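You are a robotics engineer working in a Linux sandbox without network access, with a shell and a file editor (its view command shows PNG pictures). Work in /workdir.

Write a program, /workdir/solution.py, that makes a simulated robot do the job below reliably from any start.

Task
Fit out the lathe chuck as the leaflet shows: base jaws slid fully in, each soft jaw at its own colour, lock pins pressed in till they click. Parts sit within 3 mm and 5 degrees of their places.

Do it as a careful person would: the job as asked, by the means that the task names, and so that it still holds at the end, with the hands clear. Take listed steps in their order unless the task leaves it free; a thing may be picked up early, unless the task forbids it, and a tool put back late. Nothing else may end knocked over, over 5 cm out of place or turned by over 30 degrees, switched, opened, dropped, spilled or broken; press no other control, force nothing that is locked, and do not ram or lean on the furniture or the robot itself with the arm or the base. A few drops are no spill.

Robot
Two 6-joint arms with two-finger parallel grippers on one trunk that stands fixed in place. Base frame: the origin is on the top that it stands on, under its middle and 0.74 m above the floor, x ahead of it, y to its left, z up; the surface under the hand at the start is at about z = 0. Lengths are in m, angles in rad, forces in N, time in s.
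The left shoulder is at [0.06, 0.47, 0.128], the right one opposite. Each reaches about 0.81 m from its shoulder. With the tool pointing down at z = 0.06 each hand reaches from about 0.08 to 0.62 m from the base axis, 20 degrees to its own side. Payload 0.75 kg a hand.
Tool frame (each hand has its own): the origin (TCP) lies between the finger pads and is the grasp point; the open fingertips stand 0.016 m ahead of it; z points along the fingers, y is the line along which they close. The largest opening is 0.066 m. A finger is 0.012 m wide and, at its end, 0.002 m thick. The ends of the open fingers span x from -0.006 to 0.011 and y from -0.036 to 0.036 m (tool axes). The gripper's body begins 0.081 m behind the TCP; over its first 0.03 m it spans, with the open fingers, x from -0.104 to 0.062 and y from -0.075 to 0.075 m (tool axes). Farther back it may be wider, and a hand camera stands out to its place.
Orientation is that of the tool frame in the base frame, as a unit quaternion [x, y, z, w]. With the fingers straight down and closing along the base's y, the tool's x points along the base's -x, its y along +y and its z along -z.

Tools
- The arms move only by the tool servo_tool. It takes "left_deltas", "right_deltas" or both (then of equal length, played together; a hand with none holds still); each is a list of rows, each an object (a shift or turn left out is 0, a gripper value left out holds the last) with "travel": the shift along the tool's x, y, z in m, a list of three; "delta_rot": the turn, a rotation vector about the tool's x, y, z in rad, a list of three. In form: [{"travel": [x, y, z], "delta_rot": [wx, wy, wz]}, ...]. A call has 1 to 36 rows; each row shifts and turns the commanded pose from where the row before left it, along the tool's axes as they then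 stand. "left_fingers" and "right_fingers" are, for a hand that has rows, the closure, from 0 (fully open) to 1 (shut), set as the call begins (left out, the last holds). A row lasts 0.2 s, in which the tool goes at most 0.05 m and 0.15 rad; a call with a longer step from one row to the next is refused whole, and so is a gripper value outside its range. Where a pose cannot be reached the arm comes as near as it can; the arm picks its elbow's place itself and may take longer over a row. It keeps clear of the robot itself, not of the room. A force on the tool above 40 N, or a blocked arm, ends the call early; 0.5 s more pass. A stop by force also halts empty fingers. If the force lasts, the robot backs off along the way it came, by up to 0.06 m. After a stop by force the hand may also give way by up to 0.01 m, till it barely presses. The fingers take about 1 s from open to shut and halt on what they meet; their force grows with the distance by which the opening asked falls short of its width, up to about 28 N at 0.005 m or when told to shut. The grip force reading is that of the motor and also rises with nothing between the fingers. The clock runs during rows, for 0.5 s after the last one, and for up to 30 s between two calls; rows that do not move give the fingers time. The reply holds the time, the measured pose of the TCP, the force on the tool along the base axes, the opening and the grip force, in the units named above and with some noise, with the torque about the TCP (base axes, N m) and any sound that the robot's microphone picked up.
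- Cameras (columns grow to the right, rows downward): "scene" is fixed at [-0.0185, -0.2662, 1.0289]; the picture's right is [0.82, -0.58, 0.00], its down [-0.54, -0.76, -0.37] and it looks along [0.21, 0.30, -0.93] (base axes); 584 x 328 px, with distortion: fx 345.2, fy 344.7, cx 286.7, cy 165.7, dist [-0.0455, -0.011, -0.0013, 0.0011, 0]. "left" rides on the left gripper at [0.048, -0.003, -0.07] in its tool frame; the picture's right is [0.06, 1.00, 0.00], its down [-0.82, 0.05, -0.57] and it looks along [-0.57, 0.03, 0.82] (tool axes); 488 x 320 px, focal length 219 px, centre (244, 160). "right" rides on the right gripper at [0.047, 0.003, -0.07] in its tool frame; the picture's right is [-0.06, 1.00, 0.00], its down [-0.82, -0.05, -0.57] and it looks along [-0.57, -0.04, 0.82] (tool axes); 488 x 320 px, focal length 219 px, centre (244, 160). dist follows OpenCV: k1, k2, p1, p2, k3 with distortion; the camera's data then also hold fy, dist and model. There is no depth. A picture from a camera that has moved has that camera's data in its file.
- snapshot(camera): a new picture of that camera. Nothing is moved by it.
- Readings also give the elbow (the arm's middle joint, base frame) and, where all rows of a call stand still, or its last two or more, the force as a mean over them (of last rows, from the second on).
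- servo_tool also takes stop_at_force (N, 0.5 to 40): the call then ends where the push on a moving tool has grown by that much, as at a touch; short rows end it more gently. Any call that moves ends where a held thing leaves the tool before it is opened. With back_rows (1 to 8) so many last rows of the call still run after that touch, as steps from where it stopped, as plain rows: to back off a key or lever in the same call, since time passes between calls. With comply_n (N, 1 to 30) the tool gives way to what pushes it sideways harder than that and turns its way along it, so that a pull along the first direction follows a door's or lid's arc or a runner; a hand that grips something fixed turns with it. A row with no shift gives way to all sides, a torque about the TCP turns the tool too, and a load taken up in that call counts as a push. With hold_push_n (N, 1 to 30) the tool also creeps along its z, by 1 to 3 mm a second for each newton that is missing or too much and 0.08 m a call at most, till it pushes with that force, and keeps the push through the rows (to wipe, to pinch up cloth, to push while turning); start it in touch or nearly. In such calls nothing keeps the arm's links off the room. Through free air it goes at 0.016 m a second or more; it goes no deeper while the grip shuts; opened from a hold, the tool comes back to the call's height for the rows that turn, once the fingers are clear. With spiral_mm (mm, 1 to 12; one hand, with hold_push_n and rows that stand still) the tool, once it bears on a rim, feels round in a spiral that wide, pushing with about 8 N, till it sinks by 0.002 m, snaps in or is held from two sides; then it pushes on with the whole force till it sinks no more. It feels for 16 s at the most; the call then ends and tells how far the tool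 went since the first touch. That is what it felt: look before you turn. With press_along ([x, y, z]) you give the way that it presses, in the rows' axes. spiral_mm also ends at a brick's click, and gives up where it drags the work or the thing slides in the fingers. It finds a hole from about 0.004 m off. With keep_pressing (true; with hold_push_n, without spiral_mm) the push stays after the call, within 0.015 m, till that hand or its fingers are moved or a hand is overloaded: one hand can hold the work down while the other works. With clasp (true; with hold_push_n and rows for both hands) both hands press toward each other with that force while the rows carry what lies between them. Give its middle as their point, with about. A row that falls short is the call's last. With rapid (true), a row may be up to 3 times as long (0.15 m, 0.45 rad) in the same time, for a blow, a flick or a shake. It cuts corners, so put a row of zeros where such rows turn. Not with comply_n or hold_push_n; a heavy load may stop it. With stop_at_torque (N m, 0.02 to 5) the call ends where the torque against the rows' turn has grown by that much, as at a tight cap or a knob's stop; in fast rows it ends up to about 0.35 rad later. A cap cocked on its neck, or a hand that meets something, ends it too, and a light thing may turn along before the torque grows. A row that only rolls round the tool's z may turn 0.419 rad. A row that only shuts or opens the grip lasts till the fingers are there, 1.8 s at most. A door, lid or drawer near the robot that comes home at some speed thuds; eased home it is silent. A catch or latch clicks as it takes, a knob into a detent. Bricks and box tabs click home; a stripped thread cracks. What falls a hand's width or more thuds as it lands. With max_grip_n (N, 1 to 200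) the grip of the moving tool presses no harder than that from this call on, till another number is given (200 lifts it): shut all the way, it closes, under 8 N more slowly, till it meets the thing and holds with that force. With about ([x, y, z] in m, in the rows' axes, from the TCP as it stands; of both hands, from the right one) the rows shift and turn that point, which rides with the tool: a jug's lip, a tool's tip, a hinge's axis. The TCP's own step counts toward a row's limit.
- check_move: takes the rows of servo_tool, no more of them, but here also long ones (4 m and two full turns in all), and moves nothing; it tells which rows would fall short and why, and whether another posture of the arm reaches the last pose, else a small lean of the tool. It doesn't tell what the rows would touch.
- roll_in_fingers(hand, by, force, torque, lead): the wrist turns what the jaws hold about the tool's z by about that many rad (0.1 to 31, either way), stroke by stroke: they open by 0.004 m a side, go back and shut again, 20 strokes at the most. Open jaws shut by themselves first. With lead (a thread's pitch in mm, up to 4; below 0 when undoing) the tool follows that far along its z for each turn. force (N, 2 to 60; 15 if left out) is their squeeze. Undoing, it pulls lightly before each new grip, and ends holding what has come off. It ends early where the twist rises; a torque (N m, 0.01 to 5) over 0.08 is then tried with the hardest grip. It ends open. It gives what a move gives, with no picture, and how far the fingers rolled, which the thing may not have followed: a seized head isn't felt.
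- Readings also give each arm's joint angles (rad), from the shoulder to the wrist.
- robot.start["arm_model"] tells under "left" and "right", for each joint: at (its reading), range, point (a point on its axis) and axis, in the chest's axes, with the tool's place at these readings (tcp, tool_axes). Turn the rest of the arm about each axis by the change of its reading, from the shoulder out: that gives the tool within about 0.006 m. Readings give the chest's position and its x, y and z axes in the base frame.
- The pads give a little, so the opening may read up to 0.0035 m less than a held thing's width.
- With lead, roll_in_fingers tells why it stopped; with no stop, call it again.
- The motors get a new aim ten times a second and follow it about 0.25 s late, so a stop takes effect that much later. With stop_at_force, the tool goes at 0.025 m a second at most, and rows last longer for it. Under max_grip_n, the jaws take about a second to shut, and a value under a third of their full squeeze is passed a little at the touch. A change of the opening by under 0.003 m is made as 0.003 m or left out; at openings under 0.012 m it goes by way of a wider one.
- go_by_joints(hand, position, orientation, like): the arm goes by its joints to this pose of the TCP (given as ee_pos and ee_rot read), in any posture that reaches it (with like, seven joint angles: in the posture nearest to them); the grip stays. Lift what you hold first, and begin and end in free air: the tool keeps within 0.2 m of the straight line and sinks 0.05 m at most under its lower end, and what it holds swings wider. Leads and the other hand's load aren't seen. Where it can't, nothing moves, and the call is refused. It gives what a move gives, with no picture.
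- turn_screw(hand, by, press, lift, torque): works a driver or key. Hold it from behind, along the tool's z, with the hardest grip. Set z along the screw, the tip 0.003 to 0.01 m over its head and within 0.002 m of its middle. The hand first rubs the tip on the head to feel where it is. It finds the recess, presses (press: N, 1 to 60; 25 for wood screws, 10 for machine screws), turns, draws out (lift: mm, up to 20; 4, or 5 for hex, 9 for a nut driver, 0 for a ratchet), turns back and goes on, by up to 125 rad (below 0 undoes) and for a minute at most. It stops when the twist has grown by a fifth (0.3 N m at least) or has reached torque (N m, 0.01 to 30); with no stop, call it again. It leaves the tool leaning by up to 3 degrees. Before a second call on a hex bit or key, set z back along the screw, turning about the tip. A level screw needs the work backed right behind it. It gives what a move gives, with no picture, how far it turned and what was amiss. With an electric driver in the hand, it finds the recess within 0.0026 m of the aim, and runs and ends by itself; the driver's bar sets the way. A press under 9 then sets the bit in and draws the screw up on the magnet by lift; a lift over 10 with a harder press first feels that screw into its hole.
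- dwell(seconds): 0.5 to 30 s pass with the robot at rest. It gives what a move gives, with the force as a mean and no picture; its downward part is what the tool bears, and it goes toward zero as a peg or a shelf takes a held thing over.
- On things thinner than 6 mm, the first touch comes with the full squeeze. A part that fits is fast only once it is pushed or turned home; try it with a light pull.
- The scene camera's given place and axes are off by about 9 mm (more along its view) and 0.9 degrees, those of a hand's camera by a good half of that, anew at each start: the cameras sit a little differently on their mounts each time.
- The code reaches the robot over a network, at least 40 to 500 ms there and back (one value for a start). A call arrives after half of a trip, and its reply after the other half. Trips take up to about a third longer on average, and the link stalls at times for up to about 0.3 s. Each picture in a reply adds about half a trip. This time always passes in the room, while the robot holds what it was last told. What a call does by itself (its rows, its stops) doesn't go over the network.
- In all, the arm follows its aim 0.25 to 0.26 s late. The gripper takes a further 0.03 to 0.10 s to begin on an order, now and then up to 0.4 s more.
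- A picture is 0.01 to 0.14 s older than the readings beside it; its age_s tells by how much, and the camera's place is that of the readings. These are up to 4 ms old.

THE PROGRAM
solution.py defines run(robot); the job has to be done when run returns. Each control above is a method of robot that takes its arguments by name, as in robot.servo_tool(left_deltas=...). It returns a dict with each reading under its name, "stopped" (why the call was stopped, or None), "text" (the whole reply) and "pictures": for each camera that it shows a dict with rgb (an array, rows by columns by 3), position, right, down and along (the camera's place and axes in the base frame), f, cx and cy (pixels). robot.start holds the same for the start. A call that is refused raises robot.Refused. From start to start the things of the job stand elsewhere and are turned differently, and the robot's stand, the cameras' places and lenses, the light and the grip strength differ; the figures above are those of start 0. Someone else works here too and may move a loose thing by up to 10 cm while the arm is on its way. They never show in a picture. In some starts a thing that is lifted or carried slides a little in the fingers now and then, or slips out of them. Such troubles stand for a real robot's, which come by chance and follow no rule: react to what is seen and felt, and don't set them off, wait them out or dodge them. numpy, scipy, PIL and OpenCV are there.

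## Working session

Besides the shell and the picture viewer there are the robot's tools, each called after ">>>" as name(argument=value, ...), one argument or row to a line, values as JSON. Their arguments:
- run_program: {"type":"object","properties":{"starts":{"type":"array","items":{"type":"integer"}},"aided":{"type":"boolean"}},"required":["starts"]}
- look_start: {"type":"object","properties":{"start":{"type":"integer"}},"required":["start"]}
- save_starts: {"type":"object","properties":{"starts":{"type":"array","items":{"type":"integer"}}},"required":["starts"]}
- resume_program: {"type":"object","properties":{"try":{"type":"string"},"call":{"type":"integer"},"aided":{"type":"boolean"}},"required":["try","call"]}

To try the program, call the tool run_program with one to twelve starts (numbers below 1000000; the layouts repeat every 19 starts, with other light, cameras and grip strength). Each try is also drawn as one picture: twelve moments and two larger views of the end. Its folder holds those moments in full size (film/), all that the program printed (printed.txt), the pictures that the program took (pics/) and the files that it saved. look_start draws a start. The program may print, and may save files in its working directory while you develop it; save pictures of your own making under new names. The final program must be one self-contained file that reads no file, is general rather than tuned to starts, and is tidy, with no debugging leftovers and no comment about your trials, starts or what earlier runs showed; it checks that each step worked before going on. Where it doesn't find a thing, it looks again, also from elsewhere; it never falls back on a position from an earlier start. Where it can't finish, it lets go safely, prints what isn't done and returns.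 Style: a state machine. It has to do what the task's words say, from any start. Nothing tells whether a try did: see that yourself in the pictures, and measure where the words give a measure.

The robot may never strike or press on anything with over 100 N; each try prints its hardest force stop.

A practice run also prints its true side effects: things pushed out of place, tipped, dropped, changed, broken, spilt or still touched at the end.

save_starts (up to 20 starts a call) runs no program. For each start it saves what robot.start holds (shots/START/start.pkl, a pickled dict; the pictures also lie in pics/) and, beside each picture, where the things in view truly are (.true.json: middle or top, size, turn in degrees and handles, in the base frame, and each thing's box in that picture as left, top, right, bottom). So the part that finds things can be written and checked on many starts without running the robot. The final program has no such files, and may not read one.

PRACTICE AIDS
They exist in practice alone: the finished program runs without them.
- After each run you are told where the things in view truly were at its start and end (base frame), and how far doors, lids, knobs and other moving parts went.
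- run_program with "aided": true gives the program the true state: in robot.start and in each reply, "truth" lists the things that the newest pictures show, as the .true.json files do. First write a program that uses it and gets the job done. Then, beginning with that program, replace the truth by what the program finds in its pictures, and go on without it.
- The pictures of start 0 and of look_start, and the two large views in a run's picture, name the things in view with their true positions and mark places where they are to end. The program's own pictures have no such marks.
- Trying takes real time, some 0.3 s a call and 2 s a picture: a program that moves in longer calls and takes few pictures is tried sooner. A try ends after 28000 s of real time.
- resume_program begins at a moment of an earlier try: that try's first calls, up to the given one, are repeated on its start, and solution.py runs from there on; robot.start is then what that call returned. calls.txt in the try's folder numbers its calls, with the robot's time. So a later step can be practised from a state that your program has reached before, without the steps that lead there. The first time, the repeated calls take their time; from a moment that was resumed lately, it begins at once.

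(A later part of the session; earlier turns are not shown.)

```bash
cd /workdir && cat src/h_plan.py src/i_place.py
```

```text
# ---------------------------------------------------------------- planning how to take and place a part

Take = collections.namedtuple("Take", "cost arm hold start opening")
Put = collections.namedtuple("Put", "cost seat goal")
Move = collections.namedtuple("Move", "cost part take put")
STANDOFF = 50 * MM
LIFT = 45 * MM
RELEASE = 12 * MM
AWKWARD = 13
REGRIP = 10


def backed(tool, distance):
    return tool @ pose((0, 0, -distance))


def tilt_cost(tool):
    return 10 * (1 + tool[2, 2]) + 12 * tool[2, 1] ** 2


def slant_cost(slant):
    return 4 * (slant / (24 * DEG)) ** 2 + (slant > 0)


def tightness(hold, opening=FULL_OPENING):
    return 2.0 * (opening - hold.width < 10 * MM)


def strain(arm, stations, things, mass=0.0):
    """How awkward a series of tool poses is, each with its opening and the room it needs; inf if it cannot be done."""
    postures, worst = [], 0.0
    for tool, _, _ in stations:
        joints = inverse(arm.hand, tool) if tool[2, 2] < -0.3 else None
        if not allowed(joints) or postures and np.abs(joints - postures[-1]).max() > 0.8:
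            return np.inf
        postures.append(joints)
    for joints, (tool, opening, needed) in zip(postures, stations):
        spare = clearance(arm.hand, joints, min(opening, FULL_OPENING), things) - needed
        effort = burden(arm.hand, joints, mass)
        if spare < 0 or effort > 1:
            return np.inf
        limits = np.exp(-np.minimum(joints - JOINT_LOW, JOINT_HIGH - joints) / 0.15).sum()
        worst = max(worst, 3 * limits + 2 * np.exp(-spare / (2 * MM)) + 2 * np.exp((0.3 - joints[4]) / 0.2)
                    + 4 * np.exp((effort - 1) / 0.03))
    tool, stretch = stations[0][0], 4 * np.exp((40 * DEG - postures[0][2]) / (9 * DEG))
    failures = sum(norm(pose_step(inv(failed) @ tool) / spreads(20, 25)) < 1 for failed in arm.failures)
    return worst + stretch + tilt_cost(tool) + 2 * failures


def from_above(tool):
    """Whether the gripper comes down steeply enough, and stays above the bench."""
    return tool[2, 2] < -0.45 and abs(tool[2, 1]) < 0.58 and (GRIPPER_BODY @ tool[2, :3]).min() + tool[2, 3] > 6 * MM


def reaches_for(kind, frame, holds):
    """The holds that could be taken on a part at a pose, each with the spin that goes with it, most upright first."""
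    found = [(start @ inv(hold.pose), hold, start) for start in kind.spins(frame) for hold in holds]
    return sorted((way for way in found if from_above(way[0])), key=lambda way: tilt_cost(way[0]))


def best_take(arm, kind, hold, start, things):
    """How a part at a pose is taken with a hold; the cost is inf if it cannot be."""
    tool = start @ inv(hold.pose)
    for opening in np.minimum(hold.width + np.array([14, 7]) * MM, FULL_OPENING):
        cost = strain(arm, [(tool, opening, 1.0 * MM), (backed(tool, 0.4 * STANDOFF), opening, 3 * MM),
                                 (backed(tool, STANDOFF), FULL_OPENING, 5 * MM),
                                 (shifted(tool, LIFT * UP), hold.width, 4 * MM)], things, kind.mass)
        if cost < np.inf:
            break
    return Take(cost + tightness(hold, opening), arm, hold, start, opening)


def best_put(arm, hold, seat, things):
    """The best way of bringing a part, so held, to a seat; the cost is inf if there is none."""
    best = Put(np.inf, seat, None)
    for goal, slant in seat.goals(hold):
        last = goal @ inv(hold.pose)
        if last[2, 2] > -0.35 or abs(last[2, 1]) > 0.24 or tilt_cost(last) + slant_cost(slant) >= best.cost:
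            continue
        tools = [shifted(last, shift) for shift in seat.way_in]
        stations = [(last, hold.width + RELEASE, 1.0 * MM), (backed(last, STANDOFF), FULL_OPENING, 4 * MM),
                    (tools[0], hold.width, 12 * MM)] + [(tool, hold.width, 1.5 * MM) for tool in tools[1:-1:2]]
        cost = strain(arm, stations, things, seat.kind.mass) + slant_cost(slant)
        if seat.kind is PIN and seat.under and hold.pose[0, 2] > 0.3:
            cost += 8
        if cost < best.cost:
            best = Put(cost, seat, goal)
    return best


def direct_move(arms, part, seat, things):
    """The best way of taking a part straight to a seat; its cost is inf if there is none."""
    puts, best = {}, Move(np.inf, part, None, None)
    for (tool, hold, start), arm in itertools.product(reaches_for(part.kind, part.pose, part.kind.holds), arms):
        key = arm, id(hold)
        if tilt_cost(tool) + (puts[key].cost if key in puts else 0) >= best.cost:
            continue
        take = best_take(arm, part.kind, hold, start, things)
        if take.cost < best.cost:
            if key not in puts:
                puts[key] = best_put(arm, hold, seat, things)
            cost = take.cost + puts[key].cost + 0.1 * norm(inverse(arm.hand, tool) - arm.joints)
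            if cost < best.cost:
                best = Move(cost, part, take, puts[key])
    return best


def takes(arms, part, holds, things):
    """For each arm and hold, the best way of taking a part; best first."""
    found = [best_take(arm, part.kind, hold, start, things)
             for _, hold, start in reaches_for(part.kind, part.pose, holds) for arm in arms]
    found = sorted((take for take in found if take.cost < np.inf), key=lambda take: -take.cost)
    return sorted({(take.arm, id(take.hold)): take for take in found}.values(), key=lambda take: take.cost)


def bench_seat(kind, rest, frame=np.eye(4), slanted=True):
    """A place on the bench for a part in a rest. A broad foot may be set down at a slant, and drops flat."""
    slants = np.array([12, -12, 24, -24] if rest is kind.rests[0] and kind is not PIN else []) * DEG
    way_in = np.array([(0, 0, 45), (0, 0, 12), (0, 0, 0)]) @ rest[:3, :3]
    return Seat("the bench", kind, frame @ rest, way_in, slants=slants if slanted else ())


def bench_places(near, things):
    """Free places on the bench, the roomiest and nearest first."""
    places = grid(np.arange(0.1, 0.44, 0.03), np.arange(-0.39, 0.4, 0.03), [0.012])
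    room = np.min([thing.gaps(places) for thing in things], axis=0)
    merit = np.where(room > 48 * MM, np.minimum(room, 0.1) - 0.15 * np.linalg.norm(places - near, axis=1), -np.inf)
    while merit.max() > -np.inf:
        place = places[merit.argmax()]
        merit[np.linalg.norm(places - place, axis=1) < 70 * MM] = -np.inf
        yield place * LEVEL


def bench_seats(kind, rest, place, slanted):
    yaws = [0] if kind.round and abs(rest[2, 2]) > 0.9 else range(0, 360, 30)
    return [bench_seat(kind, rest, pose(place, rot_z(yaw * DEG)), slanted) for yaw in yaws]


@functools.lru_cache(maxsize=None)
def righting_costs(kind):
    """For each hold, about what it costs to get a part that is so held into its usual rest, by way of other rests."""
    def cost(seat, hold):
        tools = [(goal @ inv(hold.pose), slant) for goal, slant in seat.goals(hold)]
        return min([tilt_cost(tool) + slant_cost(slant) + tightness(hold) for tool, slant in tools
                    if from_above(tool) and abs(tool[2, 1]) < 0.24
                    and carry(tool, gripper_points(round(hold.width / MM)))[:, 2].min() > MM], default=np.inf)

    taking, putting = (np.array([[cost(bench_seat(kind, rest, slanted=slanted), hold) for hold in kind.all_holds]
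                                 for rest in kind.rests]) for slanted in (False, True))
    left = np.r_[0, np.full(len(kind.rests) - 1, np.inf)]
    for _ in kind.rests:
        onward = (putting + left[:, None]).min(0) + REGRIP
        left[1:] = (taking + onward).min(1)[1:]
    return onward


def relay_move(arms, part, seat, things):
    """The best way of laying a part down elsewhere, or another way up, so that it can be gripped anew for its seat."""
    kind, best = part.kind, Move(np.inf, part, None, None)
    firsts = takes(arms, part, kind.all_holds, things)
    if not firsts:
        return best
    stages = [(kind.rests[0], kind.holds, {(arm, id(hold)): best_put(arm, hold, seat, things).cost
                                           for arm in arms for hold in kind.holds})]
    if part.fallen:
        righting = {(arm, id(hold)): cost + 6 for arm in arms for hold, cost in zip(kind.all_holds, righting_costs(kind))}
        stages += [(rest, kind.all_holds, righting) for rest in kind.rests[1:]]
    for count, place in enumerate(bench_places(part.middle, things)):
        for rest, holds, onward in stages:
            for spot in bench_seats(kind, rest, place, part.fallen):
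                seconds = sorted(((onward[arm, id(hold)] + tilt_cost(tool), arm, hold, start) for arm in arms
                                  for tool, hold, start in reaches_for(kind, spot.pose, holds)), key=lambda way: way[0])[:8]
                second = min([onward[arm, id(hold)] + best_take(arm, kind, hold, start, things).cost
                              for least, arm, hold, start in seconds if least < best.cost], default=np.inf)
                for take in firsts:
                    if take.cost + second < best.cost:
                        put = best_put(take.arm, take.hold, spot, things)
                        if take.cost + put.cost + second < best.cost:
                            best = Move(take.cost + put.cost + second, part, take, put)
        if best.cost < 9 + 2 * count or count >= 3 and best.cost < np.inf:
            break
    return best


def aside_put(arm, kind, hold, things):
    """The best way of laying a held part down anywhere on the bench; None if there is none."""
    for rest in kind.rests:
        for place in itertools.islice(bench_places(arm.tool[:3, 3], things), 6):
            put = min((best_put(arm, hold, spot, things) for spot in bench_seats(kind, rest, place, True)),
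                      key=lambda put: put.cost)
            if put.cost < AWKWARD:
                return put
    return None


def best_touch(arms, point, stations, rolls=(0,)):
    """The arm and the tool's pose that best bring the shut fingertips to a point, or None.

    Each station is a shift from there, with the opening, the room that is needed and the things to keep clear of.
    """
    best = np.inf, None
    for roll, pitch, yaw, arm in itertools.product(rolls, (0, 10, -10, 20, -20, 30, -30, 40), range(0, 360, 30), arms):
        rotation = facing(yaw * DEG, pitch * DEG) @ rot_x(roll * DEG)
        tip = (FINGER_TIP.mean(0) + [np.clip(0.3 * pitch, -4, 4), 0, 0]) * MM
        tool = pose(point - rotation @ tip, rotation)
        cost = tilt_cost(tool)
        for shift, opening, room, things in stations:
            if cost < best[0]:
                cost = max(cost, strain(arm, [(shifted(tool, shift), opening, room)], things))
        if cost < best[0] and np.ptp([inverse(arm.hand, shifted(tool, shift)) for shift, *_ in stations], axis=0).max() < 0.8:
            best = min(best, (cost + 0.2 * norm(inverse(arm.hand, tool) - arm.joints), (arm, tool)), key=lambda way: way[0])
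    return best[1]


def best_press(arms, point, things):
    return best_touch(arms, point, [(z * MM * UP, opening, room * MM, things)
                                    for z, opening, room in ((-3, 0, 2), (20, 0, 3), (55, FULL_OPENING, 8))])


def sweeps(arms, part, things):
    """Level strokes of a fingertip, each a start and a shift, that push a part to where it can be taken; best first."""
    def gaps(points):
        return np.min([thing.gaps(points) for thing in things], axis=0)

    points, moved, found = carry(part.pose, part.shape.points[::3]), copy.copy(part), []
    middle = part.middle * LEVEL + UP * max(part.middle[2] - 4 * MM, 5 * MM)
    for yaw, length in grid(np.arange(0, 360, 15) * DEG, (25 * MM, 45 * MM)):
        ahead, left, _ = rot_z(yaw).T
        room = [gaps(points + share * length * ahead).min() for share in (0, 0.3, 0.6, 1)]
        if min(room) < min(room[0], 3 * MM) - MM:
            continue
        moved.pose = shifted(part.pose, length * ahead)
        ease = -min([take.cost for take in takes(arms, moved, part.kind.holds[::2], things)] + [15])
        for aside in np.arange(-30, 31, 2) * MM:
            line = middle + aside * left + np.arange(-55, 56)[:, None] * MM * ahead
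            inside = np.flatnonzero(part.gaps(line) < 0)
            if len(inside) >= 7:
                start = line[np.argmax(part.gaps(line) < 8 * MM)]
                stroke = line[inside[0]] - start + length * ahead
                leeway = gaps(np.linspace(start, start + stroke, 8)).min()
                if leeway > 4 * MM:
                    merit = ease + (0.3 * min(room[-1], 25 * MM) + min(leeway, 8 * MM) - 0.1 * length) / MM
                    found.append((merit + 0.25 * min(len(inside), 16), start, stroke))
    return [sweep[1:] for sweep in sorted(found, key=lambda sweep: -sweep[0])]


def best_nudge(arms, part, things):
    """The arm, the tool's pose and the stroke that get a part away from what it lies against."""
    for start, stroke in sweeps(arms, part, things)[part.nudges::3][:60]:
        stations = [(0 * UP, 0, 1.5 * MM, things + [part]), (stroke, 0, 1.5 * MM, things),
                    (20 * MM * UP, 0, 1.5 * MM, things + [part]), (70 * MM * UP, FULL_OPENING, 6 * MM, things + [part])]
        found = best_touch(arms, start, stations, (0, 20, -20))
        if found:
            return *found, stroke
    raise Setback("the %s lies where the fingers cannot get at it" % part.name)


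# ---------------------------------------------------------------- moving and looking around

BENCH = grid(np.arange(-0.05, 0.54, 0.025), np.arange(-0.7, 0.71, 0.025), [0.01])


class Workplace:
    """The arms and what is known of their surroundings."""

    def __init__(self, robot):
        self.robot = robot
        self.arms = [Arm(robot, hand) for hand in SHOULDER]
        self.fixtures = fixtures()
        self.chuck = Thing("chuck", CHUCK)
        self.leaflet = Thing("leaflet", leaflet_shape(), leaflet_pose(0.5, 0.0, 0.0))
        self.far_bench = Thing("far bench", far_bench_shape(), pose((0.53, 0, 0)))
        self.slots = {}
        self.parts = [Part(kind) for kind in [STAND, STOP, *SOFT_JAWS.values()] + [BASE_JAW] * 3 + [PIN] * 3]

    def scenery(self, *but):
        things = self.fixtures + [self.chuck, self.leaflet] + self.parts
        return [thing for thing in things if thing.pose is not None and thing not in but]

    def obstacles(self, *but):
        return self.scenery(*but) + [self.far_bench]

    def posture(self, arm, tool, opening, room, *but):
        """Joint angles for a pose of the tool, if it is in reach and has that much room."""
        joints = inverse(arm.hand, tool)
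        if allowed(joints) and clearance(arm.hand, joints, opening, self.obstacles(*but)) >= room:
            return joints
        return None

    def way_to(self, arm, joints, opening):
        load = None if arm.load is None else carry(arm.hold, np.vstack([arm.load.corners, arm.load.shape.points[::6]]))
        return find_path(arm.hand, arm.joints, joints, max(arm.opening, opening or 0), self.obstacles(arm.load), load)

    def travel(self, arm, joints, opening=None):
        path = self.way_to(arm, joints, opening)
        if path is None:
            raise Setback("there is no clear way for the %s arm" % arm.hand)
        arm.follow(path, opening)

    def view_from(self, arm, joints):
        """Yields the view from a posture, if the arm can get there."""
        self.use(arm)
        path = self.way_to(arm, joints, FULL_OPENING)
        if path is not None:
            arm.follow(path, FULL_OPENING)
            yield self.look(arm)

    def park(self, arm):
        joints = inverse(arm.hand, pose((0.27, arm.side * 0.5, 0.26), facing(0)))
        if np.abs(joints - arm.joints).max() > 0.1:
            self.travel(arm, joints)

    def use(self, arm):
        """Gets the other arm out of the way."""
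        self.park(self.arms[1 - self.arms.index(arm)])

    def look(self, arm):
        return View(arm, self.robot.snapshot(camera=arm.hand)["pictures"][arm.hand])

    def take_stock(self, view):
        loose = [part for part in self.parts
                 if part.seat is None and part is not view.arm.load and not (part.fallen and part.pose is not None)]
        return take_stock(view, loose, self.scenery(*loose))

    def viewpoints(self, arm, point, distances, pitches, room):
        """Postures from which the camera has this point in view."""
        found = []
        for distance, pitch, yaw in grid(distances, pitches, np.arange(0, 360, 20)):
            tool = looking(arm, point, distance, facing(yaw * DEG, pitch * DEG))
            found.append(self.posture(arm, tool, FULL_OPENING, room))
        return [joints for joints in found if joints is not None]

    # ---- calibration

    def find_own_fingers(self, arm):
        mounts = [find_mount(View(arm, self.robot.start["pictures"][arm.hand]))]
        for x in (0.3, 0.2, 0.36):
            if len(mounts) > 1 and max(merit for _, merit in mounts) > 0.8:
                break
            self.travel(arm, inverse(arm.hand, pose((x, arm.side * 0.36, 0.2), facing(-arm.side * 60 * DEG))), FULL_OPENING)
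            mounts.append(find_mount(self.look(arm)))
        arm.mount = arm.finger_mount = max(mounts, key=lambda pair: pair[1])[0]

    def first_sight(self, arm):
        """Looks over the middle of the bench until the chuck is seen."""
        places = [(0.25, 0.04), (0.22, 0.14), (0.25, -0.08), (0.35, 0.05), (0.15, 0.0), (0.25, 0.25), (0.25, -0.2)]
        for x, y in places:
            postures = self.viewpoints(arm, np.array([x, y, CHUCK_HEIGHT]), [0.27], [0, 15], 50 * MM)
            if postures:
                self.travel(arm, min(postures, key=lambda joints: norm(joints - arm.joints)))
                found = find_chuck(self.look(arm))
                if found:
                    self.chuck.pose = pose((*found[0][:2, 3], CHUCK_HEIGHT), rot_z(heading(found[0])))
                    self.slots = found[1]
                    return
        raise Setback("the chuck is not in sight")

    def sight_chuck(self, arm, sightings):
        """Views the chuck from postures that differ as much as they can."""
        postures = self.viewpoints(arm, self.chuck.pose[:3, 3], [0.16, 0.2], [-12, 0, 15, 30], 35 * MM)
        postures = [joints for joints in postures if abs(joints[5]) < 2.4]
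        visited, seen = [arm.joints], 0
        while postures and seen < 6 and len(visited) < 12:
            weights = np.array([2, 2, 2, 1.5, 1.5, 0.4])
            novelty = [min(norm((joints - other) * weights) for other in visited) for joints in postures]
            visited.append(postures.pop(int(np.argmax(novelty))))
            self.travel(arm, visited[-1])
            view = self.look(arm)
            found = find_chuck(view)
            if found:
                seen += 1
                sightings.append((view, inv(view.camera) @ found[0]))
                self.chuck.pose = calibrate(sightings, self.chuck.pose)
        if seen < 3:
            raise Setback("the %s camera does not make out the chuck" % arm.hand)

    def survey_views(self, arm, weights, distance=0.3, least=4):
        """Yields views until hardly any place on the bench that has a weight has not been in one."""
        postures, shown = [], []
        for x, y, yaw, pitch in grid(np.arange(0.01, 0.52, 0.07), arm.side * np.arange(-0.1, 0.72, 0.08),
                                     np.arange(0, 360, 60), [-15, 0]):
            tool = looking(arm, np.array([x, y, 0]), distance, facing(yaw * DEG, pitch * DEG))
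            joints = self.posture(arm, tool, FULL_OPENING, 30 * MM)
            if joints is not None:
                camera = tool @ arm.mount
                x, y, depth = carry(inv(camera), BENCH).T
                open_part = (np.abs(x) < 0.95 * depth) & (y > -0.64 * depth) & (y < -0.27 * depth)
                between = (np.abs(x) < 0.22 * depth) & (y > -0.64 * depth) & (y < 0.2 * depth)
                visible = (open_part | between) & (np.hypot(np.hypot(x, y), depth) < 1.4 * distance)
                for thing in (self.chuck, self.fixtures[0]):
                    local = inv(thing.pose)
                    visible[visible] = ~thing.shape.hides(carry(local, camera[:3, 3]), carry(local, BENCH[visible]), 8 * MM)
                postures.append(joints)
                shown.append(visible)
        weights = weights.copy()
        while postures:
            gains = np.array(shown) @ weights
            best = int(np.argmax(gains / (4 + np.linalg.norm(np.array(postures) - arm.joints, axis=1))))
            if gains[best] < least:
                return
            weights[shown[best]] = 0
            yield from self.view_from(arm, postures[best])

    def views_of(self, arm, point, count, distances=(0.15, 0.18)):
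        """Yields close views of a point, each from another side."""
        screens = [thing for thing in self.scenery() if thing.gaps(point[None])[0] > 0]
        choices, visited = [], []
        for joints in self.viewpoints(arm, point, distances, [0, 20], 25 * MM):
            eye = (forward(arm.hand, joints) @ arm.mount)[:3, 3]
            hidden = any(thing.shape.hides(carry(inv(thing.pose), eye), carry(inv(thing.pose), [point]), 0)[0]
                         for thing in screens)
            choices.append((joints, unit(eye - point), hidden))
        while choices and len(visited) < count:
            merit = [min([norm(sight - other) for other in visited] + [0.8]) - 0.06 * norm(joints - arm.joints) - hidden
                     for joints, sight, hidden in choices]
            joints, sight, _ = choices.pop(int(np.argmax(merit)))
            visited.append(sight)
            yield from self.view_from(arm, joints)

    def nearest_arm(self, point):
        return min(self.arms, key=lambda arm: norm(SHOULDER[arm.hand] - point))

    def chuck_drift(self, view, *held):
        """How far the chuck lies, in this view, from where the calibration has it."""
        others = [part for part in self.parts if part.seat] + list(held)
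        return view.fit(CHUCK, self.chuck.pose, spreads(0.5, 0.12), (3, 2, 1.5), others) @ inv(self.chuck.pose)
```

```bash
cd /workdir && cat src/j_job.py src/k_run.py; cat dev/off.py
```

```text
# ---------------------------------------------------------------- the job, as a state machine

PATIENCE = 14
MOST_SETBACKS = 60
MOST_STATES = 800
FEELERS = np.array([(0, 0), (0, 0), (1.8, 0), (-1.8, 0), (0, 1.5), (0, -1.5), (3.5, 0), (-3.5, 0), (0, 3), (0, -3)]) * MM


class Job(Workplace):
    """Each state is a method that does one thing, checks it, and returns the next state."""

    def __init__(self, robot):
        super().__init__(robot)
        self.steps = []
        self.arm, self.seat, self.part, self.move = self.arms[0], None, None, None
        self.drift = np.eye(4)
        self.inspected = False

    @property
    def seats(self):
        return [seat for step in self.steps for seat in step]

    # ---- finding things

    def get_bearings(self):
        left, right = self.arms
        self.find_own_fingers(right)
        self.park(right)
        self.find_own_fingers(left)
        self.first_sight(left)
        sightings = []
        for arm in self.arms:
            self.use(arm)
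            self.sight_chuck(arm, sightings)
        self.steps = chuck_seats(self.chuck.pose, self.slots)
        return self.survey

    def survey(self):
        views = []
        x, y, _ = BENCH.T
        for arm in self.arms[::-1]:
            for view in self.survey_views(arm, 1.0 * ((y * arm.side > -0.01) & (np.abs(y) < 0.46) & (x > -0.01) & (x < 0.46))):
                self.take_stock(view)
                views.append(view)
        leaflet = find_leaflet(views, self.chuck.pose)
        if leaflet is not None:
            self.leaflet.pose = leaflet
        return self.choose

    def search(self):
        """Looks for a part where it last was, then around there, and then on the chuck and all over the bench."""
        part = self.part
        part.searches += 1
        if part.fallen and part.searches == 1 and self.examine(part, part.last_place, 60 * MM):
            return self.choose
        if part.last_place is not None and part.searches < 3:
            weights = np.exp(-0.5 * np.sum((BENCH - part.last_place)[:, :2] ** 2, axis=1) / (0.09 * part.searches) ** 2)
            first = self.nearest_arm(part.last_place)
        else:
            weights, first = np.ones(len(BENCH)), self.arms[part.kind not in (STOP, BASE_JAW)]
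        thorough = part.kind is not STAND and (part.fallen or part.searches > 1)
        for arm in sorted(self.arms, key=lambda arm: arm is not first):
            for view in self.survey_views(arm, weights * (BENCH[:, 1] * arm.side > -0.15), 0.28 if part.searches % 2 else 0.22, 1.5):
                self.take_stock(view)
                if part.pose is not None and not part.fallen or thorough and self.follow_leads(part, view):
                    return self.choose
        if thorough and (part.searches > 1 or norm((part.last_place - self.chuck.pose[:3, 3]) * LEVEL) < 0.2):
            self.examine(part, self.chuck.pose[:3, 3], 90 * MM)
        return self.choose

    def follow_leads(self, part, view):
        """Examines what looks like a part in a view, and tells whether it was there."""
        leads, part.pose = [] if part.pose is None else [part.middle], None
        for pixel in Finder(view, self.scenery()).seeds(part.kind):
            lead = view.ground(pixel, 10 * MM)
            if lead[0] > -40 * MM and all(norm(lead - other) > 30 * MM for other in part.false_leads + leads):
                leads.append(lead)
        for lead in leads:
            if self.examine(part, lead, 40 * MM):
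                return True
            part.false_leads.append(lead)
        return False

    def examine(self, part, place, reach):
        """Views a place from several sides for a part that may lie there any way up, and tells whether it does."""
        on_chuck = norm((place - self.chuck.pose[:3, 3]) * LEVEL) < 85 * MM
        aim = place * LEVEL + (15 * MM + on_chuck * CHUCK_HEIGHT) * UP
        self.arm, others = self.nearest_arm(aim), self.scenery()
        vacant = [seat for seat in self.seats if seat.kind is part.kind and not seat.part and (not seat.under or seat.under.part)
                  and norm((seat.pose[:3, 3] - aim) * LEVEL) < reach + 30 * MM]
        views = list(self.views_of(self.arm, aim, 3, (0.17 + reach / 2, 0.2 + reach / 2)))
        frame = locate(views, part.kind, aim, reach, others, [seat.pose for seat in vacant]) if views else None
        if frame is None:
            return False
        aim = Thing(part.name, part.shape, frame).middle
        views += self.views_of(self.arm, aim, 3)
        frame = locate(views, part.kind, aim, 15 * MM, others, [frame])
        if frame is None:
            return False
        part.lay(frame)
        for seat in vacant:
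            if seat.takes_in(frame):
                seat.fill(part)
                seat.note(frame)
        return True

    def look_again(self):
        """Brings the pose of the part in hand's reach up to date, as the arm's camera sees it from where it is."""
        part, view = self.part, self.look(self.arm)
        place, part.sharpness = part.middle, 0.0
        if part.fallen:
            part.pose = find_again(view, part, self.scenery(part))
        elif part not in self.take_stock(view):
            part.pose = None
        if part.pose is None:
            part.lose(place, fallen=part.misses > 0)
            part.misses += 1
            raise Setback("the %s is not where it was" % part.name)

    # ---- deciding

    def choose(self):
        step = next((step for step in self.steps if not all(seat.done for seat in step)), None)
        if step is None:
            return self.finish if self.inspected else self.inspect
        seats = [seat for seat in step if not seat.done and seat.setbacks < PATIENCE]
        if not seats:
            return self.finish
        self.inspected, self.move, self.seat = False, None, seats[0]
        kinds = [seat.kind for seat in seats]
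        for self.part in sorted(self.parts, key=lambda part: part.searches):
            if self.part.pose is not None:
                self.part.searches = 0
            elif self.part.searches < (5 if self.part.kind in kinds else 1):
                return self.search
        for self.seat in seats:
            if self.seat.part:
                self.part = self.seat.part
                return self.check if not self.seat.checked else self.press if self.seat.kind is PIN else self.push_home
        loose = [part for part in self.parts if part.kind in kinds and not part.seat and part.pose is not None]
        for parts in ([part for part in loose if part.fallen], loose):
            plans = [(seat, self.best_move(seat, parts)) for seat in seats]
            plans = [(seat, move) for seat, move in plans if move]
            if plans:
                self.seat, self.move = max(plans, key=lambda plan: plan[1].cost)
                self.arm, self.part = self.move.take.arm, self.move.part
                return self.approach
        if not loose:
            return self.finish
        self.part = min(loose, key=lambda part: part.nudges)
        self.seat = next(seat for seat in seats if seat.kind is self.part.kind)
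        return self.nudge if self.part.examined else self.look_closely

    def best_move(self, seat, parts):
        """How best to get one of the parts to a seat, or nearer to it; None if none of them can be taken."""
        parts = [part for part in parts if part.kind is seat.kind]
        moves = [direct_move(self.arms, part, seat, self.obstacles(part)) for part in parts if not part.fallen]
        if min([move.cost for move in moves] + [np.inf]) > AWKWARD:
            moves += [relay_move(self.arms, part, seat, self.obstacles(part)) for part in parts]
        return min((move for move in moves if move.cost < np.inf), key=lambda move: move.cost, default=None)

    # ---- freeing a part that cannot be taken

    def look_closely(self):
        """Makes sure of a part and of what lies around it, and allows the gripper its own width behind it."""
        part, place = self.part, self.part.middle
        self.arm, part.sharpness, part.examined = self.nearest_arm(place), 0.0, True
        self.far_bench.pose[0, 3] = max(self.far_bench.pose[0, 3], place[0] + 90 * MM)
        for view in self.views_of(self.arm, place, 2):
            self.take_stock(view)
        return self.choose

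    def nudge(self):
        part = self.part
        part.nudges += 1
        self.seat.setbacks += 1
        self.arm, tool, stroke = best_nudge(self.arms, part, self.obstacles(part))
        arm, place = self.arm, part.middle
        self.use(arm)
        self.travel(arm, inverse(arm.hand, shifted(tool, 70 * MM * UP)), FULL_OPENING)
        if Finder(self.look(arm), self.scenery(part)).agreement(part.kind, part.pose)[1] > 0.8:
            self.look_again()
        if norm(part.middle - place) > 12 * MM:
            return self.choose
        tool = shifted(tool, (part.middle - place) * LEVEL)
        arm.set_opening(0)
        arm.line(shifted(tool, 20 * MM * UP), 8 * MM, stop_at_force=15)
        arm.settle(shifted(tool, 20 * MM * UP), 1.0 * MM)
        if arm.line(tool, 4 * MM, stop_at_force=12):
            arm.line(shifted(tool, stroke), 3 * MM, free=False, stop_at_force=15)
        arm.line(shifted(arm.tool, 70 * MM * UP - 3 * MM * unit(stroke)), 8 * MM)
        part.lose(part.middle + 15 * MM * unit(stroke), fallen=True)
        return self.choose

    # ---- taking a part

    def approach(self):
        _, part, take, _ = self.move
        self.stand_off(take)
        self.look_again()
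        start = min(part.kind.spins(part.pose), key=lambda start: norm(pose_step(inv(take.start) @ start)[3:]))
        self.move = self.move._replace(take=best_take(self.arm, part.kind, take.hold, start, self.obstacles(part)))
        if self.move.take.cost == np.inf or norm(pose_step(inv(take.start) @ start) / spreads(15, 15)) > 1:
            self.arm.failures.append(take.start @ inv(take.hold.pose))
            return self.choose
        return self.grasp

    def stand_off(self, take):
        self.use(take.arm)
        self.travel(take.arm, inverse(take.arm.hand, backed(take.start @ inv(take.hold.pose), STANDOFF)), FULL_OPENING)

    def close_on(self, take):
        arm, tool = take.arm, take.start @ inv(take.hold.pose)
        arm.failures.append(tool)
        arm.line(backed(tool, 0.6 * STANDOFF), opening=take.opening)
        arm.settle(backed(tool, 0.6 * STANDOFF), 1.2 * MM)
        if arm.line(tool, 5 * MM, stop_at_force=20):
            arm.settle(tool, 0.9 * MM)
        if norm(arm.tool[:3, 3] - tool[:3, 3]) > 4 * MM:
            raise Setback("the fingers met something on their way down")
        arm.set_opening(0)
        if abs(arm.opening - take.hold.width) > 4 * MM:
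            raise Setback("the fingers did not close on the part")
        arm.hold = centred(inv(arm.tool) @ take.start, take.hold.pose)
        arm.failures.pop()

    def grasp(self):
        _, part, take, _ = self.move
        part.misses += 1
        self.close_on(take)
        self.arm.load, part.pose, part.misses = part, None, 0
        self.arm.line(shifted(self.arm.tool, LIFT * UP), 9 * MM)
        return self.bring

    # ---- placing it

    def tool_for(self, shift):
        """The tool's pose that has the held part that far from its goal."""
        return self.drift @ shifted(self.move.put.goal, shift) @ inv(self.arm.hold)

    @property
    def holding(self):
        return self.arm.load is not None and self.arm.opening > self.move.take.hold.width - 5 * MM

    def check_load(self):
        if not self.holding:
            raise Setback("the %s has slipped out" % self.part.name)

    def sight_load(self):
        """Sees how the part lies in the fingers, and where its seat is."""
        arm, seat = self.arm, self.move.put.seat
        self.check_load()
        view = self.look(arm)
        arm.hold = find_held(view, self.part.kind, arm.hold)
        if seat is self.seat:
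            held = Thing(self.part.name, self.part.shape, view.tool @ arm.hold)
            self.drift = self.chuck_drift(view, held)
            if seat.under:
                self.judge(view, seat.under, self.drift, held)

    def bring(self):
        arm, seat = self.arm, self.move.put.seat
        self.drift = np.eye(4)
        joints = inverse(arm.hand, self.tool_for(seat.way_in[0]))
        if joints is None:
            raise Setback("%s is out of reach" % seat.name)
        self.travel(arm, joints)
        self.sight_load()
        if seat is not self.seat:
            return self.set_down
        arm.line(self.tool_for(seat.way_in[1] + seat.play()), 8 * MM)
        self.sight_load()
        return self.insert

    def insert(self):
        """Takes the part in by stages. Where it is held up, it is drawn back; the next try aims a little aside."""
        arm, (_, seat, goal) = self.arm, self.move.put
        outward = seat.pose[:3, 0] if seat.kind is BASE_JAW else UP
        first, second = FEELERS[seat.blocks % len(FEELERS)]
        aside = seat.play() + second * goal[:3, 1] + first * (UP / 2 if seat.kind is BASE_JAW else goal[:3, 0])
        before = self.tool_for(seat.way_in[1] + aside)
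        arm.settle(before, 0.6 * MM)
        if norm(np.cross((arm.tool - before)[:3, 3], outward)) > 5 * MM:
            arm.failures.append(self.tool_for(seat.way_in[-1]))
            raise Setback("the arm does not get to %s" % seat.name)
        for index, shift in enumerate(seat.way_in[2:], 3):
            last = index == len(seat.way_in)
            target = self.tool_for(shift + (seat.play() if last else aside))
            if seat.kind is PIN:
                forces, leeway = [0, 2], 7 if last else 3
            else:
                forces, leeway = ([4 if seat.kind is BASE_JAW else 2, 6], 1.5) if last else ([0, 3], 3)
            for force in forces:
                arm.push(target, -force * outward, 3 * MM, stop_at_force=20)
                self.check_load()
                short = (arm.tool - target)[:3, 3] @ outward
                if short < leeway * MM:
                    break
            if short > max(leeway, 3) * MM:
                seat.blocks += 1
                arm.failures.append(self.tool_for(seat.way_in[-1]))
                arm.line(shifted(arm.tool, ((before - arm.tool)[:3, 3] @ outward + 3 * MM) * outward), 5 * MM, free=False)
                raise Setback("%s is blocked" % seat.name)
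        return self.release

    def let_go(self):
        arm = self.arm
        arm.set_opening(min(arm.opening + RELEASE + 2 * MM, FULL_OPENING))
        arm.load = None
        arm.line(backed(arm.tool, 0.55 * STANDOFF), 6 * MM)
        arm.line(backed(arm.tool, 0.45 * STANDOFF), opening=FULL_OPENING)

    def release(self):
        self.part.pose = inv(self.drift) @ self.arm.tool @ self.arm.hold
        self.seat.fill(self.part)
        self.let_go()
        return self.check

    def set_down(self):
        """Lowers the part until the bench bears it, and lets go."""
        arm, part, (_, spot, goal) = self.arm, self.part, self.move.put
        arm.line(self.tool_for(spot.way_in[1]), 8 * MM)
        arm.settle(self.tool_for(spot.way_in[1]), 1.5 * MM)
        arm.push(self.tool_for(-1.5 * MM * UP), -2 * UP, 3 * MM, stop_at_force=15)
        self.check_load()
        usual = part.kind.alike(part.kind.laid_down(goal), goal, 3 * MM, 5 * DEG)
        part.pose, part.sharpness, part.examined, part.fallen = spot.pose, 0.0, False, False
        self.let_go()
        if not usual or part not in self.take_stock(self.look(arm)):
            part.lose(spot.pose[:3, 3], fallen=True)
        return self.choose

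    def press(self):
        seat = self.seat
        found = best_press(self.arms, seat.pose[:3, 3] + seat.play() + PIN_HEAD * UP, self.obstacles(seat.part))
        if found is None:
            raise Setback("%s cannot be reached" % seat.name)
        self.arm, tool = arm, _ = found
        self.use(arm)
        self.travel(arm, inverse(arm.hand, shifted(tool, 55 * MM * UP)), 0)
        above = shifted(tool, (max(seat.part.pose[2, 3] - seat.pose[2, 3], 14 * MM) + 6 * MM) * UP)
        arm.line(above, 8 * MM)
        arm.settle(above, 0.7 * MM)
        clicks, seat.checked = arm.clicks, False
        for force in (2, 7, 12, 18, 24):
            arm.push(tool, -force * (UP + 0.1 * seat.pose[:3, 0]), 3 * MM)
            proud, heard = arm.tool[2, 3] - tool[2, 3], arm.clicks > clicks
            seat.clicked = force >= 12 and abs(proud) < (4 if heard else 2.5) * MM
            if seat.clicked or proud < -4 * MM:
                break
        arm.line(shifted(tool, 25 * MM * UP), 6 * MM)
        arm.line(shifted(tool, 55 * MM * UP), opening=FULL_OPENING)
        if not seat.clicked:
            arm.failures.append(tool)
            raise Setback("%s has not gone home" % seat.name)
        return self.check

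    def push_home(self):
        """Takes hold of a jaw that stands out of its slot, and slides it all the way in."""
        seat, part = self.seat, self.part
        found = takes(self.arms, part, part.kind.holds, self.obstacles(part))
        if not found:
            raise Setback("%s cannot be reached" % seat.name)
        self.arm, seat.checked = found[0].arm, False
        self.stand_off(found[0])
        self.close_on(found[0])
        self.arm.push(seat.pose @ inv(self.arm.hold), -(4 + seat.setbacks) * seat.pose[:3, 0], 3 * MM, stop_at_force=25)
        self.let_go()
        return self.check

    # ---- checking

    def judge(self, view, seat, drift, *held):
        """Notes how a seat's part sits, if the view shows it."""
        part = seat.part
        others = [Thing(thing.name, thing.shape, drift @ thing.pose) for thing in [self.chuck] + self.parts
                  if thing is self.chuck or thing.seat and thing is not part] + list(held)
        start = shifted(seat.pose, seat.play()) if seat.kind is PIN else seat.pose
        frame, sure = find_seated(view, seat.kind, drift @ start, others)
        if sure > 0.45:
            seat.note(inv(drift) @ frame)
        return sure > 0.45

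    def check(self):
        seat = self.seat
        for view in itertools.chain([self.look(self.arm)], self.views_of(self.arm, seat.part.middle, 3)):
            if self.judge(view, seat, self.chuck_drift(view)):
                seat.setbacks += not seat.done and seat.kind is not PIN
                return self.choose
        seat.part.lose(seat.pose[:3, 3], fallen=True)
        raise Setback("%s is not in its place" % seat.name)

    def inspect(self):
        """Looks over the finished chuck once more."""
        unseen = self.steps[0] + self.steps[2] + self.steps[3]
        for view in self.views_of(self.arm, self.chuck.pose[:3, 3] + 30 * MM * UP, 4):
            drift = self.chuck_drift(view)
            unseen = [seat for seat in unseen if not self.judge(view, seat, drift)]
            if not unseen:
                break
        self.inspected = True
        return self.choose

    # ---- setbacks and the end

    def recover(self):
        """Tries again with a part that is still held, or takes it anew; else gets the hand clear and has a fresh look."""
        arm, part = self.arm, self.part
        if self.holding:
            if self.seat.setbacks % 4 and self.seat.setbacks < PATIENCE:
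                return self.bring
            put = aside_put(arm, part.kind, self.move.take.hold, self.obstacles())
            if put is None or self.seat.setbacks > PATIENCE + 3:
                return self.bring if self.seat.setbacks < PATIENCE else self.finish
            self.move = self.move._replace(put=put)
            return self.bring
        if arm.load:
            arm.load = None
            part.lose((arm.tool @ arm.hold)[:3, 3], fallen=True)
            arm.line(backed(arm.tool, 0.4 * STANDOFF), 6 * MM)
            arm.line(backed(arm.tool, 0.4 * STANDOFF), opening=FULL_OPENING)
        elif clearance(arm.hand, arm.joints, FULL_OPENING, self.obstacles()) < 5 * MM or arm.tool[2, 3] < 50 * MM:
            self.let_go()
        if part and part.misses > 1 and not part.seat and part.pose is not None:
            part.lose(part.middle, fallen=True)
        return self.choose if self.steps else self.get_bearings

    def finish(self):
        if self.holding:
            self.arm.line(shifted(self.arm.tool, -self.arm.tool[2, 3] * UP), 4 * MM, free=False, stop_at_force=10)
            self.let_go()
        for arm in self.arms:
            self.park(arm)
        return None

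    def report(self):
        missing = [seat.name for seat in self.seats if not seat.done] if self.steps else ["everything"]
        print("Not done: %s." % ", ".join(missing) if missing else "The chuck is fitted out.")


def centred(seen, planned):
    """The hold that results when the fingers close on a part: squared up and centred between them."""
    step = pose_step(seen @ inv(planned))
    return step_pose(step * [1, 0, 1, 0, 1, 0]) @ planned


def run(robot):
    job = Job(robot)
    state, setbacks = job.get_bearings, 0
    for count in itertools.count():
        if state is None or setbacks > MOST_SETBACKS + 5:
            break
        if setbacks > MOST_SETBACKS or count > MOST_STATES:
            state = job.finish
        try:
            state = state()
        except (Setback, robot.Refused) as setback:
            print("Setback: %s." % setback)
            setbacks += 1
            if job.seat:
                job.seat.setbacks += 1
            state = job.recover
    job.report()
# offline helpers: loads the src parts
import glob,pickle,json,sys,time
for _f in sorted(glob.glob('/workdir/src/[a-z]_*.py')): exec(compile(open(_f).read(),_f,'exec'))
np.set_printoptions(precision=2, suppress=True, linewidth=190)
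class FakeRobot:
    def __init__(s,start): s.start=start
def arms_of(start):
    r=FakeRobot(start); return {h:Arm(r,h) for h in ('left','right')}
def shot(n): return pickle.load(open(f'/workdir/shots/{n}/start.pkl','rb'))
def draw(v,items=(),sc=2,box=None,gm=0.8,text='',mask=False,at=None):
    im=(255*np.clip(v.rgb[:,:,::-1],0,1)**gm).astype(np.uint8); im=cv2.resize(im,None,fx=sc,fy=sc,interpolation=cv2.INTER_CUBIC); c=None
    if mask:
        for k in cv2.findContours(np.uint8(v.fingers),cv2.RETR_LIST,cv2.CHAIN_APPROX_NONE)[0]: cv2.polylines(im,[np.int32((k+.5)*sc)],True,(255,0,255),1)
    for it,col in zip(items,itertools.cycle([(0,255,0),(0,255,255),(255,0,255),(255,255,0)])):
        s,T=it[:2]; _,uv,_=v.outline(s,T,it[2] if len(it)>2 else (),masked=len(s.firsts)>0); uv=(uv+.5)*sc-.5
        for u in uv:
            if np.abs(u).max()<1e4: cv2.circle(im,(int(u[0]*16),int(u[1]*16)),12,col,-1,cv2.LINE_AA,4)
        if c is None and len(uv): c=(uv.min(0)+uv.max(0))/2
    if box:
        c=np.array(im.shape[1::-1])/2 if c is None else c
        if at is not None: c=v.project(at)*sc
        c=np.clip(c,box/2,np.array(im.shape[1::-1])-box/2); im=im[int(c[1]-box/2):int(c[1]-box/2)+box,int(c[0]-box/2):int(c[0]-box/2)+box]
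    im=im[::-1,::-1].copy(); cv2.putText(im,text,(3,14),0,0.5,(0,0,255),1,cv2.LINE_AA); return im
def sheet(ims,cols,out='/workdir/view/a.png'):
    ims=list(ims)
    while len(ims)%cols: ims.append(np.zeros_like(ims[0]))
    cv2.imwrite(out,np.vstack([np.hstack(ims[i:i+cols]) for i in range(0,len(ims),cols)]))
def entries(run):
    out=[]
    with open(f'/workdir/runs/{run}/views.pkl','rb') as f:
        while True:
            try: out.append(pickle.load(f))
            except EOFError: return out
class A0: pass
def view_of(e,cal=None):
    a=A0(); a.hand=e['hand']; a.reading=e['reading']; a.opening=e['opening']; a.offsets,a.mount=cal[a.hand] if cal else (e['offsets'],e['mount']); v=View(a,e['pic']); v.e=e; return v
def dataset(run,tags):
    end=pickle.load(open(f'/workdir/runs/{run}/end.pkl','rb')); return [view_of(e,end['cal']) for e in entries(run) if e['tag'] in tags],end
RUNS=['010_start0']+['011_start%d'%n for n in (1,4,5,13,16,17)]
KINDS={k.name:k for k in [STAND,STOP,BASE_JAW,PIN,*SOFT_JAWS.values()]}
def show(run,idx,cols=3,sc=1,overlay=True,box=None):
    E=entries(run); ims=[]
    for i in idx:
        e=E[i]; v=view_of(e); items=[]
        if overlay:
            th=[Thing(p[0],KINDS[p[0]].shape,p[1]) for p in e['parts'] if p[1] is not None]
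            if e['load']: th=[Thing('l',KINDS[e['load']].shape,v.tool@e['hold'])]+th
            if e['chuck'] is not None: th.append(Thing('c',CHUCK,e['chuck']))
            items=[(t.shape,t.pose,[o for o in th if o is not t]) for t in th if carry(inv(v.camera),t.pose[:3,3])[2]>0.02]
        ims.append(draw(v,items,sc,box,text=f"{i} {e['tag']} {e.get('seat') or ''}",at=carry(v.tool,[0,0,0.025]) if box else None))
    sheet(ims,cols)
def job_from(path):
    exec(open('/workdir/dev/log.py').read().split("ARMKEYS=")[0].split("def look(")[0],globals())
    g=open('/workdir/dev/log.py').read(); exec(g[g.index('def restore('):g.index('S1=spreads')],globals())
    d=pickle.load(open(f'/workdir/runs/{path}.pkl','rb')); st=dict(max(d['last'],key=lambda r:r['clock'])); st['pictures']={h:dict(position=[0,0,0],right=[1,0,0],down=[0,1,0],along=[0,0,1]) for h in SHOULDER}
    J=Job(FakeRobot(st)); restore(J,d); return J
def moves(run):
    out=[]
    with open(f'/workdir/runs/{run}/moves.pkl','rb') as f:
        while True:
            try: out.append(pickle.load(f))
            except EOFError: return out
def qread(rep,h):
    s=1 if h=='left' else -1
    return np.array(rep[h+'_joint angles'])[[0,1,3,4,5,6]]*[-s,1,1,-s,1,-s]
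```

```bash
cd /workdir && cat src/*.py > solution.py && python3 -m py_compile solution.py && wc solution.py
```

```text
  2296  13808 112228 solution.py
```

>>> run_program(
  starts=[20,21,25,34],
)

```text
start 20: the program ran to its end; ended at 9602 s after 3730 calls; force stops 0; side effects: none; picture: runs/020_start20/film.png
truly, at the start (base frame, m): brass work stop middle [0.433, 0.312, 0.022], turned 58.0 degrees; base jaw middle [0.17, 0.153, 0.02], turned -114.0 degrees; red soft jaw middle [0.146, -0.119, 0.012], turned -157.0 degrees; base jaw middle [0.315, 0.156, 0.02], turned 35.0 degrees; blue soft jaw middle [0.274, -0.14, 0.012], turned -108.0 degrees; base jaw middle [0.402, 0.075, 0.02], turned -53.0 degrees; green soft jaw middle [0.025, -0.142, 0.012], turned -178.0 degrees; lock pin middle [0.116, -0.294, 0.007], turned 27.0 degrees; lock pin middle [0.197, -0.227, 0.007], turned -166.0 degrees; lock pin middle [0.413, -0.281, 0.007], turned -113.0 degrees; black pin stand middle [0.36, -0.314, 0.02], turned -85.0 degrees; safety goggles middle [0.62, -0.5, 0.037], turned -102.0 degrees; leaflet middle [0.587, 0.039, 0.133], turned -99.0 degrees
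truly, at the end (base frame, m): brass work stop middle [0.245, 0.0, 0.076], turned 27.0 degrees; base jaw middle [0.191, 0.0, 0.074], turned -180.0 degrees; red soft jaw middle [0.146, -0.119, 0.012], turned -157.0 degrees; base jaw middle [0.275, -0.051, 0.084], turned 120.0 degrees; blue soft jaw middle [0.274, -0.14, 0.012], turned -108.0 degrees; base jaw middle [0.272, 0.047, 0.074], turned 60.0 degrees; green soft jaw middle [0.025, -0.142, 0.012], turned -178.0 degrees; lock pin middle [0.116, -0.294, 0.007], turned 27.0 degrees; lock pin middle [0.197, -0.227, 0.007], turned -166.0 degrees; lock pin middle [0.413, -0.281, 0.007], turned -113.0 degrees; black pin stand middle [0.36, -0.314, 0.02], turned -85.0 degrees; safety goggles middle [0.62, -0.5, 0.037], turned -102.0 degrees; oil can middle [0.62, 0.5, 0.093], turned -70.0 degrees
Setback: the base jaw at blue is not in its place.
Setback: the base jaw is not where it was.
Setback: the base jaw at blue is blocked.
Setback: the base jaw at blue is blocked.
Setback: the base jaw at blue is blocked.
Setback: the base jaw at blue is blocked.
Setback: the base jaw at blue is blocked.
Setback: the base jaw at blue is blocked.
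Setback: the left arm was stopped: stopped in row 7 (left hand): the held thing left the tool; the commanded pose is now the measured one.
Setback: the base jaw at blue is blocked.
Setback: the base jaw at blue is blocked.
Setback: the base jaw at blue is blocked.
Setback: the right arm was stopped: stopped in row 6 (right hand): the held thing left the tool; the commanded pose is now the measured one.
Setback: the fingers did not close on the part.
Not done: the base jaw at blue, the red soft jaw, the green soft jaw, the blue soft jaw, the lock pin at red, the lock pin at green, the lock pin at blue.

start 21: the program ran to its end; ended at 4528 s after 1528 calls; force stops 0; side effects: none; picture: runs/020_start21/film.png
truly, at the start (base frame, m): brass work stop middle [0.264, 0.446, 0.022], turned -5.0 degrees; base jaw middle [0.134, 0.228, 0.02], turned -52.0 degrees; red soft jaw middle [0.296, -0.091, 0.012], turned 47.0 degrees; base jaw middle [0.299, 0.271, 0.02], turned -4.0 degrees; blue soft jaw middle [0.429, -0.202, 0.012], turned -165.0 degrees; base jaw middle [0.366, 0.202, 0.02], turned 20.0 degrees; green soft jaw middle [0.137, -0.035, 0.012], turned -33.0 degrees; lock pin middle [0.214, -0.255, 0.007], turned -55.0 degrees; lock pin middle [0.283, -0.215, 0.007], turned -135.0 degrees; lock pin middle [0.411, -0.28, 0.007], turned 136.0 degrees; black pin stand middle [0.305, -0.255, 0.02], turned -90.0 degrees; leaflet middle [0.6, 0.155, 0.133], turned -95.0 degrees
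truly, at the end (base frame, m): brass work stop middle [0.295, 0.05, 0.076], turned 64.0 degrees; base jaw middle [0.323, 0.098, 0.074], turned 60.0 degrees; red soft jaw middle [0.243, 0.051, 0.092], turned -180.0 degrees; base jaw middle [0.241, 0.05, 0.074], turned -180.0 degrees; blue soft jaw middle [0.321, 0.005, 0.092], turned -60.0 degrees; base jaw middle [0.322, 0.004, 0.074], turned -60.0 degrees; green soft jaw middle [0.321, 0.096, 0.092], turned 60.0 degrees; lock pin middle [0.321, 0.096, 0.097], turned -143.0 degrees; lock pin middle [0.243, 0.051, 0.097], turned -139.0 degrees; lock pin middle [0.497, -0.275, 0.007], turned 49.0 degrees; black pin stand middle [0.305, -0.255, 0.02], turned -90.0 degrees; safety goggles middle [0.67, -0.45, 0.037], turned -102.0 degrees
Setback: the left arm was stopped: stopped in row 7 (left hand): the held thing left the tool; the commanded pose is now the measured one.
Setback: the left arm was stopped: stopped in row 7 (left hand): the held thing left the tool; the commanded pose is now the measured one.
Setback: the left arm was stopped: stopped in row 5 (left hand): the held thing left the tool; the commanded pose is now the measured one.
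Setback: the lock pin at green is blocked.
Setback: the right arm was stopped: stopped in row 6 (right hand): the held thing left the tool; the commanded pose is now the measured one.
Setback: the right arm was stopped: stopped in row 14 (right hand): the held thing left the tool; the commanded pose is now the measured one.
Setback: the right arm was stopped: stopped in row 6 (right hand): the held thing left the tool; the commanded pose is now the measured one.
Not done: the lock pin at blue.

start 25: the program ran to its end; ended at 878 s after 386 calls; force stops 0; side effects: none; picture: runs/020_start25/film.png
truly, at the start (base frame, m): brass work stop middle [0.376, 0.285, 0.022], turned 144.0 degrees; base jaw middle [0.148, 0.133, 0.02], turned -106.0 degrees; red soft jaw middle [0.35, -0.087, 0.012], turned -98.0 degrees; base jaw middle [0.298, 0.235, 0.02], turned -134.0 degrees; blue soft jaw middle [0.382, -0.222, 0.012], turned -3.0 degrees; base jaw middle [0.406, 0.162, 0.02], turned 72.0 degrees; green soft jaw middle [0.192, -0.049, 0.012], turned 146.0 degrees; lock pin middle [0.217, -0.304, 0.007], turned 149.0 degrees; lock pin middle [0.202, -0.236, 0.032], turned -92.0 degrees; lock pin middle [0.409, -0.27, 0.007], turned 67.0 degrees; black pin stand middle [0.202, -0.236, 0.02], turned -92.0 degrees; leaflet middle [0.599, 0.004, 0.133], turned -87.0 degrees
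truly, at the end (base frame, m): brass work stop middle [0.295, 0.05, 0.076], turned 126.0 degrees; base jaw middle [0.323, 0.098, 0.074], turned 60.0 degrees; red soft jaw middle [0.242, 0.051, 0.092], turned 180.0 degrees; base jaw middle [0.322, 0.002, 0.074], turned -60.0 degrees; blue soft jaw middle [0.321, 0.004, 0.092], turned -60.0 degrees; base jaw middle [0.24, 0.05, 0.074], turned -180.0 degrees; green soft jaw middle [0.322, 0.096, 0.092], turned 60.0 degrees; lock pin middle [0.321, 0.004, 0.098], turned -164.0 degrees; lock pin middle [0.322, 0.096, 0.097], turned 163.0 degrees; lock pin middle [0.242, 0.05, 0.097], turned -160.0 degrees; black pin stand middle [0.202, -0.236, 0.02], turned -92.0 degrees; safety goggles middle [0.67, -0.45, 0.037], turned -102.0 degrees
Setback: the base jaw is not where it was.
Setback: the right arm was stopped: stopped in row 5 (right hand): the held thing left the tool; the commanded pose is now the measured one.
Setback: the lock pin is not where it was.
The chuck is fitted out.

start 34: the program ran to its end; ended at 793 s after 375 calls; force stops 0; side effects: none; picture: runs/020_start34/film.png
truly, at the start (base frame, m): brass work stop middle [0.156, 0.234, 0.022], turned 177.0 degrees; base jaw middle [0.103, 0.003, 0.02], turned 25.0 degrees; red soft jaw middle [0.237, -0.19, 0.012], turned 46.0 degrees; base jaw middle [0.276, 0.137, 0.02], turned -116.0 degrees; blue soft jaw middle [0.338, -0.193, 0.012], turned -138.0 degrees; base jaw middle [0.37, 0.232, 0.02], turned -97.0 degrees; green soft jaw middle [0.12, -0.192, 0.012], turned 30.0 degrees; lock pin middle [0.258, -0.407, 0.007], turned 119.0 degrees; lock pin middle [0.3, -0.281, 0.007], turned 151.0 degrees; lock pin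 middle [0.461, -0.375, 0.007], turned -126.0 degrees; oil can middle [0.67, 0.45, 0.093], turned -70.0 degrees; black pin stand middle [0.4, -0.324, 0.02], turned -122.0 degrees
truly, at the end (base frame, m): brass work stop middle [0.295, -0.05, 0.076], turned 28.0 degrees; base jaw middle [0.241, -0.05, 0.074], turned 180.0 degrees; red soft jaw middle [0.243, -0.05, 0.092], turned -180.0 degrees; base jaw middle [0.322, -0.097, 0.074], turned -60.0 degrees; blue soft jaw middle [0.321, -0.095, 0.092], turned -60.0 degrees; base jaw middle [0.322, -0.003, 0.074], turned 60.0 degrees; green soft jaw middle [0.321, -0.005, 0.092], turned 60.0 degrees; lock pin middle [0.243, -0.05, 0.097], turned -44.0 degrees; lock pin middle [0.321, -0.005, 0.097], turned -50.0 degrees; lock pin middle [0.321, -0.095, 0.097], turned -80.0 degrees; black pin stand middle [0.399, -0.325, 0.02], turned -127.0 degrees; safety goggles middle [0.67, -0.55, 0.037], turned -102.0 degrees
Setback: the lock pin at green is blocked.
Setback: the lock pin at blue is blocked.
The chuck is fitted out.
```

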